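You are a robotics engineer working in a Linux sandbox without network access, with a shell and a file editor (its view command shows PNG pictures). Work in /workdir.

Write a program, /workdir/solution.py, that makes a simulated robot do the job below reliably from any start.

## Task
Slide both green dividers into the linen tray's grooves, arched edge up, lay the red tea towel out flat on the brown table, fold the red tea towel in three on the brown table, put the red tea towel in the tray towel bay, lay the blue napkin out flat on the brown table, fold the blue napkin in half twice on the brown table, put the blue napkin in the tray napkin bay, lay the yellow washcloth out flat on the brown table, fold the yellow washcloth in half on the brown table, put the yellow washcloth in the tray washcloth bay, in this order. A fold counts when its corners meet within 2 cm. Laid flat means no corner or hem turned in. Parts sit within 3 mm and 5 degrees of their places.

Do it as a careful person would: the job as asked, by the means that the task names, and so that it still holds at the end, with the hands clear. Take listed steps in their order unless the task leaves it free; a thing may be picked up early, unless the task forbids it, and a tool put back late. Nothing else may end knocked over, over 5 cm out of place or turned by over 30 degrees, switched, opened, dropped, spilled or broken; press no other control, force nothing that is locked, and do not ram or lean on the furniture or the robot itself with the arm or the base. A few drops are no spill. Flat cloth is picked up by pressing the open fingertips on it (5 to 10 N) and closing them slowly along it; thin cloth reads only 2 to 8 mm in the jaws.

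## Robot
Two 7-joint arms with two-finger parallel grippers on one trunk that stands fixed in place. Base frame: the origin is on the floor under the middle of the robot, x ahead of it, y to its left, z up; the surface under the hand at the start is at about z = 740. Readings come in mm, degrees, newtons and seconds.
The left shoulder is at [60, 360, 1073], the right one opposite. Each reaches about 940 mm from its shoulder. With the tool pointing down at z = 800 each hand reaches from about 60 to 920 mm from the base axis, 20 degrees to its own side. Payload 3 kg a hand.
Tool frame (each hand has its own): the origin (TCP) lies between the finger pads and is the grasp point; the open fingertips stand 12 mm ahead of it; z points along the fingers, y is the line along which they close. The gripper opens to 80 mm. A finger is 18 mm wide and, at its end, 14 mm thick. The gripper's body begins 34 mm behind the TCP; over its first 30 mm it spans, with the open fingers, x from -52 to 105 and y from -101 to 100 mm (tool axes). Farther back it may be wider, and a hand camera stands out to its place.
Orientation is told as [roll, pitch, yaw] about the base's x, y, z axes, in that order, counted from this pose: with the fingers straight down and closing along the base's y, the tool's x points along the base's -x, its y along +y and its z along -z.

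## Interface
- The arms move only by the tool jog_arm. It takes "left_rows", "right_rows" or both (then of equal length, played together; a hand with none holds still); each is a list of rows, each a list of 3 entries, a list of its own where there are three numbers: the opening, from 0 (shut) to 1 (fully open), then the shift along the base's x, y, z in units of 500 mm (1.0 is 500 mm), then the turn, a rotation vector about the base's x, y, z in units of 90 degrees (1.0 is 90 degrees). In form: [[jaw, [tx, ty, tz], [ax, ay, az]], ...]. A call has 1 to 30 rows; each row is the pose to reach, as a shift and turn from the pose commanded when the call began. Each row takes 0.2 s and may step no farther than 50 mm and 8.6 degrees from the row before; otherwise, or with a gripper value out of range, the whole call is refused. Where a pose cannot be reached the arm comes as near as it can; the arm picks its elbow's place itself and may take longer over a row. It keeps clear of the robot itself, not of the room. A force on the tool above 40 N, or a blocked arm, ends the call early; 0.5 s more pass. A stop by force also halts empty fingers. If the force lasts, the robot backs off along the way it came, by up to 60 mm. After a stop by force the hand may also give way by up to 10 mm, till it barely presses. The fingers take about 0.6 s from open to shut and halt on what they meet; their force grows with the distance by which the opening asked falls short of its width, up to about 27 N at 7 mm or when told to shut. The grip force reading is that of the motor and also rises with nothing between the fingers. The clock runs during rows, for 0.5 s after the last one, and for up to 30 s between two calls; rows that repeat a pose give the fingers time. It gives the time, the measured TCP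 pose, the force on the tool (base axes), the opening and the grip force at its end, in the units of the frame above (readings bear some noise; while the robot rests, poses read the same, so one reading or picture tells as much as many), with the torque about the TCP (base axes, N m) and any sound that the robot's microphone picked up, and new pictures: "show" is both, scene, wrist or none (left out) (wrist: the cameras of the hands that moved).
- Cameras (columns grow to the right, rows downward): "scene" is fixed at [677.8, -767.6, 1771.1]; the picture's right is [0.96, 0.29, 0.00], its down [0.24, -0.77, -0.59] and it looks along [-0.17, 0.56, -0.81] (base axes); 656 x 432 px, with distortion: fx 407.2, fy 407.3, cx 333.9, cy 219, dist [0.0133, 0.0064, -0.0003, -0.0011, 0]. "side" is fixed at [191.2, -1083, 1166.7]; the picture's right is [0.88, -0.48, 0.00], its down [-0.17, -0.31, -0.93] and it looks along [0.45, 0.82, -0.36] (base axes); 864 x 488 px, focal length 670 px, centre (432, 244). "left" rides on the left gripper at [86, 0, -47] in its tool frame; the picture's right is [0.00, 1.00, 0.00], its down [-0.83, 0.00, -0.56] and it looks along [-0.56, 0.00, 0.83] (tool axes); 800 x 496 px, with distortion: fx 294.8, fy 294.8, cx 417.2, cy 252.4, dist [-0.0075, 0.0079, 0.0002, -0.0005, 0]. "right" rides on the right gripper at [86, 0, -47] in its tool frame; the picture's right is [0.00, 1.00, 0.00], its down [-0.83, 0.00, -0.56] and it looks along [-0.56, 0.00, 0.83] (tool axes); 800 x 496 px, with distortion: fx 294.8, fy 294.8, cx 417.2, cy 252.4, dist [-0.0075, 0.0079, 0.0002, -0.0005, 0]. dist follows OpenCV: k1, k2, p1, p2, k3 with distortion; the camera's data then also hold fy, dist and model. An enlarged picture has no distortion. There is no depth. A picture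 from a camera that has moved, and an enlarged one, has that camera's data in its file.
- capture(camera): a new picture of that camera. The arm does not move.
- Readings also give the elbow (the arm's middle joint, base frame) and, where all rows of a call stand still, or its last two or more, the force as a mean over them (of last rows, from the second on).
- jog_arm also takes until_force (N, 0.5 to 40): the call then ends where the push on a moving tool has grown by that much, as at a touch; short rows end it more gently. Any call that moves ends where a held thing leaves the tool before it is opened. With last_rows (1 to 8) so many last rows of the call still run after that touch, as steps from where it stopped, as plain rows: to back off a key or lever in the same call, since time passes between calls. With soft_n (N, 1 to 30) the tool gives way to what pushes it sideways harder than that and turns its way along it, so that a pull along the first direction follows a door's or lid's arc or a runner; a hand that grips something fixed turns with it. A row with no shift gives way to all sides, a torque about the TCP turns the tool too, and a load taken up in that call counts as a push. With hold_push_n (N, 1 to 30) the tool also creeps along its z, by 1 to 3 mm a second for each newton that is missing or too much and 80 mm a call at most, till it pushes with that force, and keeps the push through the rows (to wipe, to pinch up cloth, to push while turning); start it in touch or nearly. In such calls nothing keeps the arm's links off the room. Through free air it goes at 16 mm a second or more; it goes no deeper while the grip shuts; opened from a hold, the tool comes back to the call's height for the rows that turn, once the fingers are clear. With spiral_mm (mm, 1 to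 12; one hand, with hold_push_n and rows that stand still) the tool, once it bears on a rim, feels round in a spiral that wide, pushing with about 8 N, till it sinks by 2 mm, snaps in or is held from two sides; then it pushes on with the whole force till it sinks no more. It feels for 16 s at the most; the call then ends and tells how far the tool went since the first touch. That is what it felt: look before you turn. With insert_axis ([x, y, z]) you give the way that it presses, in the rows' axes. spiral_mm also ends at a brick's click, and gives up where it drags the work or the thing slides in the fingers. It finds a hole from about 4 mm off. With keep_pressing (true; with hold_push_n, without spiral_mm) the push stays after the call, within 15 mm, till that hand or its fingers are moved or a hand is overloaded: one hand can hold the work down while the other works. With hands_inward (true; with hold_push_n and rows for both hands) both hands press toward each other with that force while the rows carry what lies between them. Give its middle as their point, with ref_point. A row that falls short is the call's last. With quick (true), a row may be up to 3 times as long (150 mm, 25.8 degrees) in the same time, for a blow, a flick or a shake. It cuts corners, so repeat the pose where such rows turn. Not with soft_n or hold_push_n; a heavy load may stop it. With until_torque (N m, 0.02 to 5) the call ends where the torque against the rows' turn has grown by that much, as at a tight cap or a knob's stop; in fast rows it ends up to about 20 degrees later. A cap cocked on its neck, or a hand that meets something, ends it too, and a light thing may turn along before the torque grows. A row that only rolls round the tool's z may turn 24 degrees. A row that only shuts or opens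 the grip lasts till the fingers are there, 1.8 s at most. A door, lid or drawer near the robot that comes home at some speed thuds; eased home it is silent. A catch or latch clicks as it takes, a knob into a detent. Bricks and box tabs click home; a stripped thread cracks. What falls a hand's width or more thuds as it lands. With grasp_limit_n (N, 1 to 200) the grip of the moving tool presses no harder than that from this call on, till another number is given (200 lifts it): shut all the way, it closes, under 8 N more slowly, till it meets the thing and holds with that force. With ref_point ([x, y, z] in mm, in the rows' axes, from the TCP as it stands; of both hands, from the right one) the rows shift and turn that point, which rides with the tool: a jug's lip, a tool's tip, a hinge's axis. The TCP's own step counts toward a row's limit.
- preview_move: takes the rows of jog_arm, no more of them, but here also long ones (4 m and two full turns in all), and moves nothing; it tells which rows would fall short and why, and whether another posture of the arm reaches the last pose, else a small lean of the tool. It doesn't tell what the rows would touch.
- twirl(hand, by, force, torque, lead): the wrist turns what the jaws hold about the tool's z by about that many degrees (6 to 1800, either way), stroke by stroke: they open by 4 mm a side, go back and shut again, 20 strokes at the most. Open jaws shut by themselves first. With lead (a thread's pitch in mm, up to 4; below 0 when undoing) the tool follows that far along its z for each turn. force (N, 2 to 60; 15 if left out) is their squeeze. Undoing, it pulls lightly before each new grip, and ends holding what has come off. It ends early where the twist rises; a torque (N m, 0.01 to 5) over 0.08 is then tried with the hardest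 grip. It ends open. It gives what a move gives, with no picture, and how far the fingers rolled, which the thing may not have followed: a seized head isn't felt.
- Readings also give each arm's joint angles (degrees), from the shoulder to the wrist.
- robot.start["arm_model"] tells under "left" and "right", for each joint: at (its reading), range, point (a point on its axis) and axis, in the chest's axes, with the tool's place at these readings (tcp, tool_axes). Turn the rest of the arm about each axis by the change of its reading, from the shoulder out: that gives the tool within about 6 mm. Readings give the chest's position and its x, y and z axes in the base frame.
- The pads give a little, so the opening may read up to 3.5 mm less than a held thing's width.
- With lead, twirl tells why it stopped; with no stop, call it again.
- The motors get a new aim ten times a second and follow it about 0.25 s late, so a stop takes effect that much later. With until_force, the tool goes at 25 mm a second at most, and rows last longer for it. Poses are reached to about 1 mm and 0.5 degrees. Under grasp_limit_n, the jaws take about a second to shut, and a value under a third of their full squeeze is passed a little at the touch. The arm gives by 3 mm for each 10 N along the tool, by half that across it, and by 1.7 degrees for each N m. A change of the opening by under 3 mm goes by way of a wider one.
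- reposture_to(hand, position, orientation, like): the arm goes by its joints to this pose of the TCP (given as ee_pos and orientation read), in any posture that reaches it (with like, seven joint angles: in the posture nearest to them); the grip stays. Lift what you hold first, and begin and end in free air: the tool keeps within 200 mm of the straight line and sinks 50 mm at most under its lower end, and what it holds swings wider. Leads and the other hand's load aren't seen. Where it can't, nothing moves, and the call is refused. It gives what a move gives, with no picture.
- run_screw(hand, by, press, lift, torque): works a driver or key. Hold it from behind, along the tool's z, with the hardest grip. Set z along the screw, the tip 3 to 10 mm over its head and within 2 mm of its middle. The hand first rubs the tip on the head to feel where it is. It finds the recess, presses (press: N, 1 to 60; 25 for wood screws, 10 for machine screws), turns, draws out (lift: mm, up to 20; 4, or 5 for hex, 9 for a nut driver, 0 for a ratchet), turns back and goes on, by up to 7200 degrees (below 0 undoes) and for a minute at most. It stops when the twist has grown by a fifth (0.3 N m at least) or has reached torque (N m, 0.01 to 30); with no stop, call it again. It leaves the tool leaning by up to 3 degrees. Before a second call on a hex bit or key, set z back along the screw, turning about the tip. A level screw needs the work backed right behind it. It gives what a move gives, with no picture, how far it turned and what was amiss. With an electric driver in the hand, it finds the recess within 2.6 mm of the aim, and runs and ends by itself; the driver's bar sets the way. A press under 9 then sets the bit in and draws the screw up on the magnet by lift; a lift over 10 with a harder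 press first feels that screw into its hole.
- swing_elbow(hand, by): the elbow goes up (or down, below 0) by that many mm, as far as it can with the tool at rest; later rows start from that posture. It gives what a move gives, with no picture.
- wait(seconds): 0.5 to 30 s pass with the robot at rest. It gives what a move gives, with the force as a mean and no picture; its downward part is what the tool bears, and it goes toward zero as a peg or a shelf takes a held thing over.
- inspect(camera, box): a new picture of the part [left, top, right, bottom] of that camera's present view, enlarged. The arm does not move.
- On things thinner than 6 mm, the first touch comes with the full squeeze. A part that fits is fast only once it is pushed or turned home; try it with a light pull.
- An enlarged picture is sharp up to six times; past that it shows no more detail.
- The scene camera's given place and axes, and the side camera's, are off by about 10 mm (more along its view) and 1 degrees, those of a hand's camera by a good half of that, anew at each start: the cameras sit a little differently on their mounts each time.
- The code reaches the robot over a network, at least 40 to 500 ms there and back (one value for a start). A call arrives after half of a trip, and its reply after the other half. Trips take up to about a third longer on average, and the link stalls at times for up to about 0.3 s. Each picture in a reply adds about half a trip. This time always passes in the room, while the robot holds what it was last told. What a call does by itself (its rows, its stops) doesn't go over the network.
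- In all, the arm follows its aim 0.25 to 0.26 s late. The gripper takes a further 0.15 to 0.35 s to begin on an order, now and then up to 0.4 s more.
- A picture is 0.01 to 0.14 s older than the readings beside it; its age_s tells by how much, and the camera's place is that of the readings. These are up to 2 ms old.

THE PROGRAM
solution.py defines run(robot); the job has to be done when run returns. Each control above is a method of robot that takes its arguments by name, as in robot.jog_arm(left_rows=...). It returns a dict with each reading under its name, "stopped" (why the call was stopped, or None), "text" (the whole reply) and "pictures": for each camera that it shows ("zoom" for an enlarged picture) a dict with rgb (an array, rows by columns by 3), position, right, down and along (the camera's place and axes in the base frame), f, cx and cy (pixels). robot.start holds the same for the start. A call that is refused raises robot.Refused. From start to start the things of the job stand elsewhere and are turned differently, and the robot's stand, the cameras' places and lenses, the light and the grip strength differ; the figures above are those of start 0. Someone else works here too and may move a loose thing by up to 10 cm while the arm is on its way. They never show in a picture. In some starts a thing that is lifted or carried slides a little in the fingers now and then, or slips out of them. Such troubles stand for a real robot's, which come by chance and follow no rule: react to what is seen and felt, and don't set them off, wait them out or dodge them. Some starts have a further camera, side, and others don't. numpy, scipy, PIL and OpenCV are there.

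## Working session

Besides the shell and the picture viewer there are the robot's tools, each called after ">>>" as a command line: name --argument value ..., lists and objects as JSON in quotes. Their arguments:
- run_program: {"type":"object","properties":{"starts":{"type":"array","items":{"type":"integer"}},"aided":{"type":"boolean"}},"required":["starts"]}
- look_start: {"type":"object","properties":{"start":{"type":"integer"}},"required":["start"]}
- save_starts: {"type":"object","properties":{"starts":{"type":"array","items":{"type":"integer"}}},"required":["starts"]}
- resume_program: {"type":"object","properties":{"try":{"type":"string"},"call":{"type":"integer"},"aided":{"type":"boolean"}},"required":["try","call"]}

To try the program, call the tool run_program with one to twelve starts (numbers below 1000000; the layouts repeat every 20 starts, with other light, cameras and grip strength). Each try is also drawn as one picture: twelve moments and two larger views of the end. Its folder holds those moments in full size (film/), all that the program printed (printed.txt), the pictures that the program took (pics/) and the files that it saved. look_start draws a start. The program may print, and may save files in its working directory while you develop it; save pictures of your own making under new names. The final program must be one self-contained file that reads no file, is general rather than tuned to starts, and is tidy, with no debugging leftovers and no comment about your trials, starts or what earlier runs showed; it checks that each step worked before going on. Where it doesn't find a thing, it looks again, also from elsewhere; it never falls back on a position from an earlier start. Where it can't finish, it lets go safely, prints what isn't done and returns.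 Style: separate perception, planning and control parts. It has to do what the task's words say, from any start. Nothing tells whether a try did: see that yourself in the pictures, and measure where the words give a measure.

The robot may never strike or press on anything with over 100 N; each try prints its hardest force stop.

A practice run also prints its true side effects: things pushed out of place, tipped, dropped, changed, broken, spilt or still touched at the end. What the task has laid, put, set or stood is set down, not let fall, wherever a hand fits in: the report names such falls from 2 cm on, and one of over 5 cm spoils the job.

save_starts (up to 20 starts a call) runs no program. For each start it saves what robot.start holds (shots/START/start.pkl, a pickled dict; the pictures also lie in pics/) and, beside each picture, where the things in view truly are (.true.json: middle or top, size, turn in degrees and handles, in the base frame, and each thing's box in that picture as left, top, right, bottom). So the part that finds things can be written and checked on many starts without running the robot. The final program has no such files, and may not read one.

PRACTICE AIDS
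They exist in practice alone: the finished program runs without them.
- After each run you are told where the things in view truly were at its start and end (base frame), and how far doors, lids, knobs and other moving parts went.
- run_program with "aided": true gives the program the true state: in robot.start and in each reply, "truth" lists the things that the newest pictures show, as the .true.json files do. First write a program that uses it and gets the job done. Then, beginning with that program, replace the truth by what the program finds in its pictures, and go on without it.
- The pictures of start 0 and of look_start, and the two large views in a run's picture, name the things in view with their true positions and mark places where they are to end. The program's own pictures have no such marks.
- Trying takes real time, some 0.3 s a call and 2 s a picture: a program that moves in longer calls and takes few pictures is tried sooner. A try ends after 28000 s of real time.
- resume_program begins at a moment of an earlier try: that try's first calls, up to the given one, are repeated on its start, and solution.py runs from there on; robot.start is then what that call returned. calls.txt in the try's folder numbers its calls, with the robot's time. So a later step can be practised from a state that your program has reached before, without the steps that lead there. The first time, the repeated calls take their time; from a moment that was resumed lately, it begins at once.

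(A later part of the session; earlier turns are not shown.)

```bash
cd /workdir; ls; wc -l solution.py src/*.py; cat dev/x19.py
```

```text
__pycache__
dev
log.txt
pics
runs
shots
solution.py
src
start0
v
  2276 solution.py
   122 src/a_base.py
   141 src/b_camera.py
   214 src/c_rigid.py
   160 src/d_cloth.py
   185 src/e_plan.py
   366 src/f_cloth_plan.py
   162 src/g_arms.py
    73 src/h_scene.py
   188 src/i_dividers.py
   288 src/j_cloth.py
   162 src/k_linen.py
    20 src/z_job.py
  4357 total

LIMIT=300
PLAN={0:10,5:10,7:14,10:14,11:10,17:14,9:'T0',16:'T1',15:'T0',19:'TS',4:'W',6:'W'}
_flat=is_flat
def is_flat(o,c,l): return _flat(o,c,l+(12 if c is WASHCLOTH else 4))
def EXP(robot,key):
    T,N,W=CLOTHS; plan=PLAN[key]; c=N if not isinstance(plan,str) else T if plan[0]=='T' else W
    arms,scene=(quick_scene if c is T else bare_scene)(robot); L=Linen(arms,scene); instrument(L,9999); H=L.hands; oo=L.open_out
    def open_out(c,*a):
        if arms.reading['t']>LIMIT+(0 if c is N else 70): raise Unfinished('time')
        return oo(c,*a)
    L.open_out=open_out
    def mark(what,hands):
        who=sys._getframe(1).f_code.co_name
        if who=='set_back': near(arms,['right'],'set'+what)
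        elif who in('lay_in','back_off') and c is not N or who=='drape' and LAST.get('two') and what=='hang' or what=='open' and sys._getframe(2).f_code.co_name=='lay_in':
            wide(arms,list(hands),who[:3]+what); log('NOTE lay_in',what,[arms.width(h) for h in hands])
    H.mark=mark; pr=H.press
    def press(grips,nip,heights,steps):
        if nip is RIM_NIP and steps[0][1]==40: near(arms,['right'],'pre')
        return pr(grips,nip,heights,steps)
    H.press=press
    if c is N:
        o=L.flatten(N,shake=False); L.make_fold(N,o,N.folds[0]); o=H.look(N); log('NOTE FOLD blue 2',desc(o)); LAST['two']=True
        L.fold(N,o,N.folds[1]._replace(rim=plan)); LAST['two']=False; LAST['tag']='F4'; o=LAST['o']
    elif c is W: o=L.flatten(c,shake=False); L.make_fold(c,o,c.folds[0]); o=H.look(c); log('NOTE far',desc(o))
    else:
        HEM[:]=(415,-1.19) if plan=='TS' else (475,-1.07)
        o=L.flatten(c,shake=False); L.make_fold(c,o,c.folds[0]); o=H.look(c); log('NOTE far',desc(o))
        hv=H.hover
        def hover(g):
            r=hv(g); wide(arms,HANDS,'table',(217,110,617,290),(800,360)); return r
        H.hover=hover
        if plan!='TS':
            nip=[Nip(46,54,0,12,2.8),Nip(34,42,0,12,2.8)][int(plan[1])]; Cloth.nip=property(lambda c:nip); Cloth.handle=property(lambda c:(-1,0))
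    if coverage(o,c)>1.3/c.folds[-1].layers or arms.reading['t']>LIMIT+(130 if c is N else 190): return
    L.make_stow(c,o)
    b=scene.tray.bay(CLOTHS.index(c))
    if c is T and arms.aim['left'].at[1]<-200:
        arms.move({h:[leaning(h,Pose(vec(b[0],b[1]+s*105,900),tool(-90*s)))] for h,s in zip(HANDS,(1,-1))},hold=1); wide(arms,HANDS,'after',(277,100,557,260),(700,400))
    H.look_in_bay(c)
    if c is N: peek(arms,'right',viewpoint(vec(b[0]-25,b[1]+55,752),170,-65,-8),'bay')
def bare_scene(robot):
    arms=Arms(robot); scene=Scene(arms); scene.survey(); arms.go("left", HOME["left"]); d=scene.tray.middle-(625,-480); scene.rest_y=40+d[1]; scene.rest_at=vec(780,-140)+d
    log('scene',scene.table_z,scene.near_x,scene.wall_y,scene.rest_y); return arms,scene
```

>>> run_program --starts '[0,5,7,10,11,17,9,16,15,19,4,6]' --aided true

```text
start 0: the program ran to its end; ended at 374 s after 138 calls; force stops 0; side effects: none; picture: runs/034_start0/film.png
truly, at the start (base frame, mm): tray divider middle [779.0, -143.0, 771.0], turned 1.0 degrees; tray divider middle [827.0, -142.0, 771.0], turned 1.0 degrees; red tea towel middle [449.0, 341.0, 761.0]; brown table top [655.0, -60.0, 740.0], turned 90.0 degrees; tray towel bay top [434.0, -480.0, 748.0], turned 90.0 degrees; blue napkin middle [675.0, 374.0, 756.0]; tray napkin bay top [625.0, -480.0, 748.0], turned 90.0 degrees; yellow washcloth middle [716.0, 123.0, 758.0]; tray washcloth bay top [817.0, -480.0, 748.0], turned 90.0 degrees; slotted rest middle [803.0, -142.0, 750.0], turned -89.0 degrees; linen tray middle [625.0, -480.0, 762.0], turned 0.0 degrees
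truly, at the end (base frame, mm): tray divider middle [779.0, -143.0, 771.0], turned 1.0 degrees; tray divider middle [827.0, -142.0, 771.0], turned 1.0 degrees; red tea towel middle [459.0, 498.0, 758.0]; brown table top [655.0, -60.0, 740.0], turned 90.0 degrees; tray towel bay top [434.0, -480.0, 748.0], turned 90.0 degrees; blue napkin middle [643.0, -461.0, 753.0]; tray napkin bay top [625.0, -480.0, 748.0], turned 90.0 degrees; yellow washcloth middle [717.0, 483.0, 758.0]; tray washcloth bay top [817.0, -480.0, 748.0], turned 90.0 degrees; linen tray middle [625.0, -480.0, 762.0], turned 0.0 degrees; slotted rest middle [803.0, -142.0, 750.0], turned -89.0 degrees

start 5: the program ran to its end; ended at 369 s after 136 calls; force stops 0; side effects: none; picture: runs/034_start5/film.png
truly, at the start (base frame, mm): tray divider middle [786.0, -131.0, 771.0], turned 2.0 degrees; tray divider middle [834.0, -129.0, 771.0], turned 2.0 degrees; red tea towel middle [449.0, 340.0, 761.0]; brown table top [655.0, -60.0, 740.0], turned 90.0 degrees; tray towel bay top [434.0, -480.0, 748.0], turned 90.0 degrees; blue napkin middle [675.0, 374.0, 756.0]; tray napkin bay top [625.0, -480.0, 748.0], turned 90.0 degrees; yellow washcloth middle [716.0, 122.0, 758.0]; tray washcloth bay top [817.0, -480.0, 748.0], turned 90.0 degrees; linen tray middle [625.0, -480.0, 762.0], turned 0.0 degrees; slotted rest middle [810.0, -130.0, 750.0], turned -88.0 degrees
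truly, at the end (base frame, mm): tray divider middle [786.0, -131.0, 771.0], turned 2.0 degrees; tray divider middle [834.0, -129.0, 771.0], turned 2.0 degrees; red tea towel middle [464.0, 489.0, 757.0]; brown table top [655.0, -60.0, 740.0], turned 90.0 degrees; tray towel bay top [434.0, -480.0, 748.0], turned 90.0 degrees; blue napkin middle [631.0, -477.0, 751.0]; tray napkin bay top [625.0, -480.0, 748.0], turned 90.0 degrees; yellow washcloth middle [721.0, 476.0, 760.0]; tray washcloth bay top [817.0, -480.0, 748.0], turned 90.0 degrees; linen tray middle [625.0, -480.0, 762.0], turned 0.0 degrees; slotted rest middle [810.0, -130.0, 750.0], turned -88.0 degrees

start 7: the program ran to its end; ended at 373 s after 140 calls; force stops 0; side effects: none; picture: runs/034_start7/film.png
truly, at the start (base frame, mm): tray divider middle [790.0, -138.0, 771.0], turned 7.0 degrees; tray divider middle [838.0, -132.0, 771.0], turned 7.0 degrees; red tea towel middle [449.0, 341.0, 761.0]; brown table top [655.0, -60.0, 740.0], turned 90.0 degrees; tray towel bay top [434.0, -480.0, 748.0], turned 90.0 degrees; blue napkin middle [675.0, 374.0, 756.0]; tray napkin bay top [625.0, -480.0, 748.0], turned 90.0 degrees; yellow washcloth middle [716.0, 123.0, 758.0]; tray washcloth bay top [817.0, -480.0, 748.0], turned 90.0 degrees; linen tray middle [625.0, -480.0, 762.0], turned 0.0 degrees; slotted rest middle [814.0, -135.0, 750.0], turned -83.0 degrees
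truly, at the end (base frame, mm): tray divider middle [790.0, -138.0, 771.0], turned 7.0 degrees; tray divider middle [838.0, -132.0, 771.0], turned 7.0 degrees; red tea towel middle [467.0, 500.0, 757.0]; brown table top [655.0, -60.0, 740.0], turned 90.0 degrees; tray towel bay top [434.0, -480.0, 748.0], turned 90.0 degrees; blue napkin middle [622.0, -458.0, 752.0]; tray napkin bay top [625.0, -480.0, 748.0], turned 90.0 degrees; yellow washcloth middle [720.0, 498.0, 760.0]; tray washcloth bay top [817.0, -480.0, 748.0], turned 90.0 degrees; linen tray middle [625.0, -480.0, 762.0], turned 0.0 degrees; slotted rest middle [814.0, -135.0, 750.0], turned -83.0 degrees

start 10: the program ran to its end; ended at 364 s after 137 calls; force stops 0; side effects: none; picture: runs/034_start10/film.png
truly, at the start (base frame, mm): tray divider middle [765.0, -152.0, 771.0], turned -9.0 degrees; tray divider middle [812.0, -159.0, 771.0], turned -9.0 degrees; red tea towel middle [449.0, 340.0, 761.0]; brown table top [655.0, -60.0, 740.0], turned 90.0 degrees; tray towel bay top [434.0, -480.0, 748.0], turned 90.0 degrees; blue napkin middle [675.0, 374.0, 756.0]; tray napkin bay top [625.0, -480.0, 748.0], turned 90.0 degrees; yellow washcloth middle [716.0, 122.0, 758.0]; tray washcloth bay top [817.0, -480.0, 748.0], turned 90.0 degrees; linen tray middle [625.0, -480.0, 762.0], turned 0.0 degrees; slotted rest middle [789.0, -156.0, 750.0], turned -99.0 degrees
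truly, at the end (base frame, mm): tray divider middle [765.0, -152.0, 771.0], turned -9.0 degrees; tray divider middle [812.0, -159.0, 771.0], turned -9.0 degrees; red tea towel middle [462.0, 498.0, 758.0]; brown table top [655.0, -60.0, 740.0], turned 90.0 degrees; tray towel bay top [434.0, -480.0, 748.0], turned 90.0 degrees; blue napkin middle [620.0, -467.0, 751.0]; tray napkin bay top [625.0, -480.0, 748.0], turned 90.0 degrees; yellow washcloth middle [726.0, 493.0, 760.0]; tray washcloth bay top [817.0, -480.0, 748.0], turned 90.0 degrees; linen tray middle [625.0, -480.0, 762.0], turned 0.0 degrees; slotted rest middle [789.0, -156.0, 750.0], turned -99.0 degrees

start 11: the program ran to its end; ended at 392 s after 149 calls; force stops 0; side effects: none; picture: runs/034_start11/film.png
truly, at the start (base frame, mm): tray divider middle [762.0, -142.0, 771.0], turned 16.0 degrees; tray divider middle [808.0, -129.0, 771.0], turned 16.0 degrees; red tea towel middle [449.0, 341.0, 761.0]; brown table top [655.0, -60.0, 740.0], turned 90.0 degrees; tray towel bay top [434.0, -480.0, 748.0], turned 90.0 degrees; blue napkin middle [675.0, 374.0, 756.0]; tray napkin bay top [625.0, -480.0, 748.0], turned 90.0 degrees; yellow washcloth middle [716.0, 123.0, 758.0]; tray washcloth bay top [817.0, -480.0, 748.0], turned 90.0 degrees; slotted rest middle [785.0, -136.0, 750.0], turned -74.0 degrees; linen tray middle [625.0, -480.0, 762.0], turned 0.0 degrees
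truly, at the end (base frame, mm): tray divider middle [762.0, -142.0, 771.0], turned 16.0 degrees; tray divider middle [808.0, -129.0, 771.0], turned 16.0 degrees; red tea towel middle [519.0, 413.0, 755.0]; brown table top [655.0, -60.0, 740.0], turned 90.0 degrees; tray towel bay top [434.0, -480.0, 748.0], turned 90.0 degrees; blue napkin middle [619.0, -472.0, 752.0]; tray napkin bay top [625.0, -480.0, 748.0], turned 90.0 degrees; yellow washcloth middle [716.0, 495.0, 761.0]; tray washcloth bay top [817.0, -480.0, 748.0], turned 90.0 degrees; linen tray middle [625.0, -480.0, 762.0], turned 0.0 degrees; slotted rest middle [785.0, -136.0, 750.0], turned -74.0 degrees

start 17: the program ran to its end; ended at 396 s after 136 calls; force stops 0; side effects: none; picture: runs/034_start17/film.png
truly, at the start (base frame, mm): tray divider middle [763.0, -152.0, 771.0], turned -6.0 degrees; tray divider middle [811.0, -157.0, 771.0], turned -6.0 degrees; red tea towel middle [449.0, 341.0, 761.0]; brown table top [655.0, -60.0, 740.0], turned 90.0 degrees; tray towel bay top [434.0, -480.0, 748.0], turned 90.0 degrees; blue napkin middle [675.0, 374.0, 756.0]; tray napkin bay top [625.0, -480.0, 748.0], turned 90.0 degrees; yellow washcloth middle [716.0, 123.0, 758.0]; tray washcloth bay top [817.0, -480.0, 748.0], turned 90.0 degrees; linen tray middle [625.0, -480.0, 762.0], turned 0.0 degrees; slotted rest middle [787.0, -154.0, 750.0], turned -96.0 degrees
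truly, at the end (base frame, mm): tray divider middle [763.0, -152.0, 771.0], turned -6.0 degrees; tray divider middle [811.0, -157.0, 771.0], turned -6.0 degrees; red tea towel middle [456.0, 492.0, 758.0]; brown table top [655.0, -60.0, 740.0], turned 90.0 degrees; tray towel bay top [434.0, -480.0, 748.0], turned 90.0 degrees; blue napkin middle [631.0, -474.0, 751.0]; tray napkin bay top [625.0, -480.0, 748.0], turned 90.0 degrees; yellow washcloth middle [723.0, 494.0, 758.0]; tray washcloth bay top [817.0, -480.0, 748.0], turned 90.0 degrees; linen tray middle [625.0, -480.0, 762.0], turned 0.0 degrees; slotted rest middle [787.0, -154.0, 750.0], turned -96.0 degrees

start 9: the program ran to its end; ended at 472 s after 187 calls; force stops 1, the hardest at 40 N; side effects: none; picture: runs/034_start9/film.png
truly, at the start (base frame, mm): tray divider middle [700.0, -126.0, 771.0], turned -20.0 degrees; tray divider middle [745.0, -143.0, 771.0], turned -20.0 degrees; red tea towel middle [449.0, 341.0, 761.0]; brown table top [655.0, -60.0, 740.0], turned 90.0 degrees; tray towel bay top [434.0, -480.0, 748.0], turned 90.0 degrees; blue napkin middle [675.0, 374.0, 756.0]; tray napkin bay top [625.0, -480.0, 748.0], turned 90.0 degrees; yellow washcloth middle [716.0, 123.0, 758.0]; tray washcloth bay top [817.0, -480.0, 748.0], turned 90.0 degrees; slotted rest middle [722.0, -135.0, 750.0], turned -110.0 degrees
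truly, at the end (base frame, mm): tray divider middle [723.0, -481.0, 774.0], turned 0.0 degrees; tray divider middle [528.0, -480.0, 774.0], turned 0.0 degrees; red tea towel middle [433.0, -479.0, 751.0]; brown table top [655.0, -60.0, 740.0], turned 90.0 degrees; tray towel bay top [434.0, -480.0, 748.0], turned 90.0 degrees; blue napkin middle [717.0, 523.0, 758.0]; tray napkin bay top [625.0, -480.0, 748.0], turned 90.0 degrees; yellow washcloth middle [453.0, 483.0, 763.0]; tray washcloth bay top [817.0, -480.0, 748.0], turned 90.0 degrees; linen tray middle [625.0, -480.0, 762.0], turned 0.0 degrees

start 16: the program ran to its end; ended at 478 s after 184 calls; force stops 0; side effects: none; picture: runs/034_start16/film.png
truly, at the start (base frame, mm): tray divider middle [715.0, -157.0, 771.0], turned 27.0 degrees; tray divider middle [758.0, -136.0, 771.0], turned 27.0 degrees; red tea towel middle [449.0, 340.0, 761.0]; brown table top [655.0, -60.0, 740.0], turned 90.0 degrees; tray towel bay top [434.0, -480.0, 748.0], turned 90.0 degrees; blue napkin middle [675.0, 374.0, 756.0]; tray napkin bay top [625.0, -480.0, 748.0], turned 90.0 degrees; yellow washcloth middle [716.0, 122.0, 758.0]; tray washcloth bay top [817.0, -480.0, 748.0], turned 90.0 degrees; slotted rest middle [736.0, -147.0, 750.0], turned -63.0 degrees; linen tray middle [625.0, -480.0, 762.0], turned 0.0 degrees
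truly, at the end (base frame, mm): tray divider middle [717.0, -481.0, 774.0], turned 0.0 degrees; tray divider middle [521.0, -481.0, 774.0], turned 0.0 degrees; red tea towel middle [427.0, -481.0, 751.0]; brown table top [655.0, -60.0, 740.0], turned 90.0 degrees; tray towel bay top [427.0, -480.0, 748.0], turned 90.0 degrees; blue napkin middle [725.0, 520.0, 759.0]; tray napkin bay top [618.0, -480.0, 748.0], turned 90.0 degrees; yellow washcloth middle [449.0, 479.0, 762.0]; tray washcloth bay top [810.0, -480.0, 748.0], turned 90.0 degrees; linen tray middle [618.0, -480.0, 762.0], turned 0.0 degrees

start 15: the program ran to its end; ended at 482 s after 188 calls; force stops 0; side effects: none; picture: runs/034_start15/film.png
truly, at the start (base frame, mm): tray divider middle [719.0, -132.0, 771.0], turned -6.0 degrees; tray divider middle [767.0, -137.0, 771.0], turned -6.0 degrees; red tea towel middle [449.0, 341.0, 761.0]; brown table top [655.0, -60.0, 740.0], turned 90.0 degrees; tray towel bay top [434.0, -480.0, 748.0], turned 90.0 degrees; blue napkin middle [675.0, 374.0, 756.0]; tray napkin bay top [625.0, -480.0, 748.0], turned 90.0 degrees; yellow washcloth middle [716.0, 123.0, 758.0]; tray washcloth bay top [817.0, -480.0, 748.0], turned 90.0 degrees; slotted rest middle [743.0, -135.0, 750.0], turned -96.0 degrees; linen tray middle [625.0, -480.0, 762.0], turned 0.0 degrees
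truly, at the end (base frame, mm): tray divider middle [724.0, -481.0, 774.0], turned 0.0 degrees; tray divider middle [527.0, -480.0, 774.0], turned 0.0 degrees; red tea towel middle [438.0, -488.0, 756.0]; brown table top [655.0, -60.0, 740.0], turned 90.0 degrees; tray towel bay top [434.0, -480.0, 748.0], turned 90.0 degrees; blue napkin middle [728.0, 520.0, 758.0]; tray napkin bay top [625.0, -480.0, 748.0], turned 90.0 degrees; yellow washcloth middle [520.0, 447.0, 759.0]; tray washcloth bay top [817.0, -480.0, 748.0], turned 90.0 degrees; linen tray middle [625.0, -480.0, 762.0], turned 0.0 degrees

start 19: the program ran to its end; ended at 382 s after 190 calls; force stops 0; side effects: none; picture: runs/034_start19/film.png
truly, at the start (base frame, mm): tray divider middle [715.0, -118.0, 771.0], turned -26.0 degrees; tray divider middle [758.0, -139.0, 771.0], turned -26.0 degrees; red tea towel middle [449.0, 341.0, 761.0]; brown table top [655.0, -60.0, 740.0], turned 90.0 degrees; tray towel bay top [434.0, -480.0, 748.0], turned 90.0 degrees; blue napkin middle [675.0, 374.0, 756.0]; tray napkin bay top [625.0, -480.0, 748.0], turned 90.0 degrees; yellow washcloth middle [716.0, 123.0, 758.0]; tray washcloth bay top [817.0, -480.0, 748.0], turned 90.0 degrees; slotted rest middle [736.0, -128.0, 750.0], turned -116.0 degrees; linen tray middle [625.0, -480.0, 762.0], turned 0.0 degrees
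truly, at the end (base frame, mm): tray divider middle [723.0, -479.0, 774.0], turned 0.0 degrees; tray divider middle [527.0, -479.0, 774.0], turned 0.0 degrees; red tea towel middle [419.0, 171.0, 751.0]; brown table top [655.0, -60.0, 740.0], turned 90.0 degrees; tray towel bay top [434.0, -479.0, 748.0], turned 90.0 degrees; blue napkin middle [715.0, 514.0, 757.0]; tray napkin bay top [625.0, -479.0, 748.0], turned 90.0 degrees; yellow washcloth middle [437.0, 497.0, 761.0]; tray washcloth bay top [817.0, -479.0, 748.0], turned 90.0 degrees; linen tray middle [625.0, -479.0, 762.0], turned 0.0 degrees
flatten
    laid = self.open_out(cloth, outline, moves, laid, tried)
  File "solution.py", line 2241, in open_out
    if arms.reading['t']>LIMIT+(0 if c is N else 70): raise Unfinished('time')
                                                      ^^^^^^^^^^^^^^^^^^^^^^^^
<run_path>.Unfinished: time

start 4: the program ran to its end; ended at 283 s after 91 calls; force stops 0; side effects: none; picture: runs/034_start4/film.png
truly, at the start (base frame, mm): tray divider middle [728.0, -74.0, 771.0], turned -1.0 degrees; tray divider middle [776.0, -75.0, 771.0], turned -1.0 degrees; red tea towel middle [399.0, 390.0, 761.0]; brown table top [605.0, -10.0, 740.0], turned 90.0 degrees; tray towel bay top [384.0, -430.0, 748.0], turned 90.0 degrees; blue napkin middle [625.0, 424.0, 756.0]; tray napkin bay top [575.0, -430.0, 748.0], turned 90.0 degrees; yellow washcloth middle [666.0, 172.0, 758.0]; tray washcloth bay top [767.0, -430.0, 748.0], turned 90.0 degrees; linen tray middle [575.0, -430.0, 762.0], turned 0.0 degrees; slotted rest middle [752.0, -75.0, 750.0], turned -91.0 degrees
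truly, at the end (base frame, mm): tray divider middle [728.0, -74.0, 771.0], turned -1.0 degrees; tray divider middle [776.0, -75.0, 771.0], turned -1.0 degrees; red tea towel middle [406.0, 538.0, 761.0]; brown table top [605.0, -10.0, 740.0], turned 90.0 degrees; tray towel bay top [384.0, -430.0, 748.0], turned 90.0 degrees; blue napkin middle [665.0, 564.0, 757.0]; tray napkin bay top [575.0, -430.0, 748.0], turned 90.0 degrees; yellow washcloth middle [466.0, 258.0, 743.0]; tray washcloth bay top [767.0, -430.0, 748.0], turned 90.0 degrees; linen tray middle [575.0, -430.0, 762.0], turned 0.0 degrees

start 6: the program ran to its end; ended at 242 s after 90 calls; force stops 0; side effects: none; picture: runs/034_start6/film.png
truly, at the start (base frame, mm): tray divider middle [775.0, -142.0, 771.0], turned 16.0 degrees; tray divider middle [821.0, -129.0, 771.0], turned 16.0 degrees; red tea towel middle [449.0, 341.0, 761.0]; brown table top [655.0, -60.0, 740.0], turned 90.0 degrees; tray towel bay top [434.0, -480.0, 748.0], turned 90.0 degrees; blue napkin middle [675.0, 374.0, 756.0]; tray napkin bay top [625.0, -480.0, 748.0], turned 90.0 degrees; yellow washcloth middle [716.0, 123.0, 758.0]; tray washcloth bay top [817.0, -480.0, 748.0], turned 90.0 degrees; slotted rest middle [798.0, -136.0, 750.0], turned -74.0 degrees; linen tray middle [625.0, -480.0, 762.0], turned 0.0 degrees
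truly, at the end (base frame, mm): tray divider middle [775.0, -142.0, 771.0], turned 16.0 degrees; tray divider middle [821.0, -129.0, 771.0], turned 16.0 degrees; red tea towel middle [458.0, 476.0, 758.0]; brown table top [655.0, -60.0, 740.0], turned 90.0 degrees; tray towel bay top [434.0, -480.0, 748.0], turned 90.0 degrees; blue napkin middle [708.0, 508.0, 758.0]; tray napkin bay top [625.0, -480.0, 748.0], turned 90.0 degrees; yellow washcloth middle [822.0, -482.0, 755.0]; tray washcloth bay top [817.0, -480.0, 748.0], turned 90.0 degrees; linen tray middle [625.0, -480.0, 762.0], turned 0.0 degrees; slotted rest middle [798.0, -136.0, 750.0], turned -74.0 degrees
```

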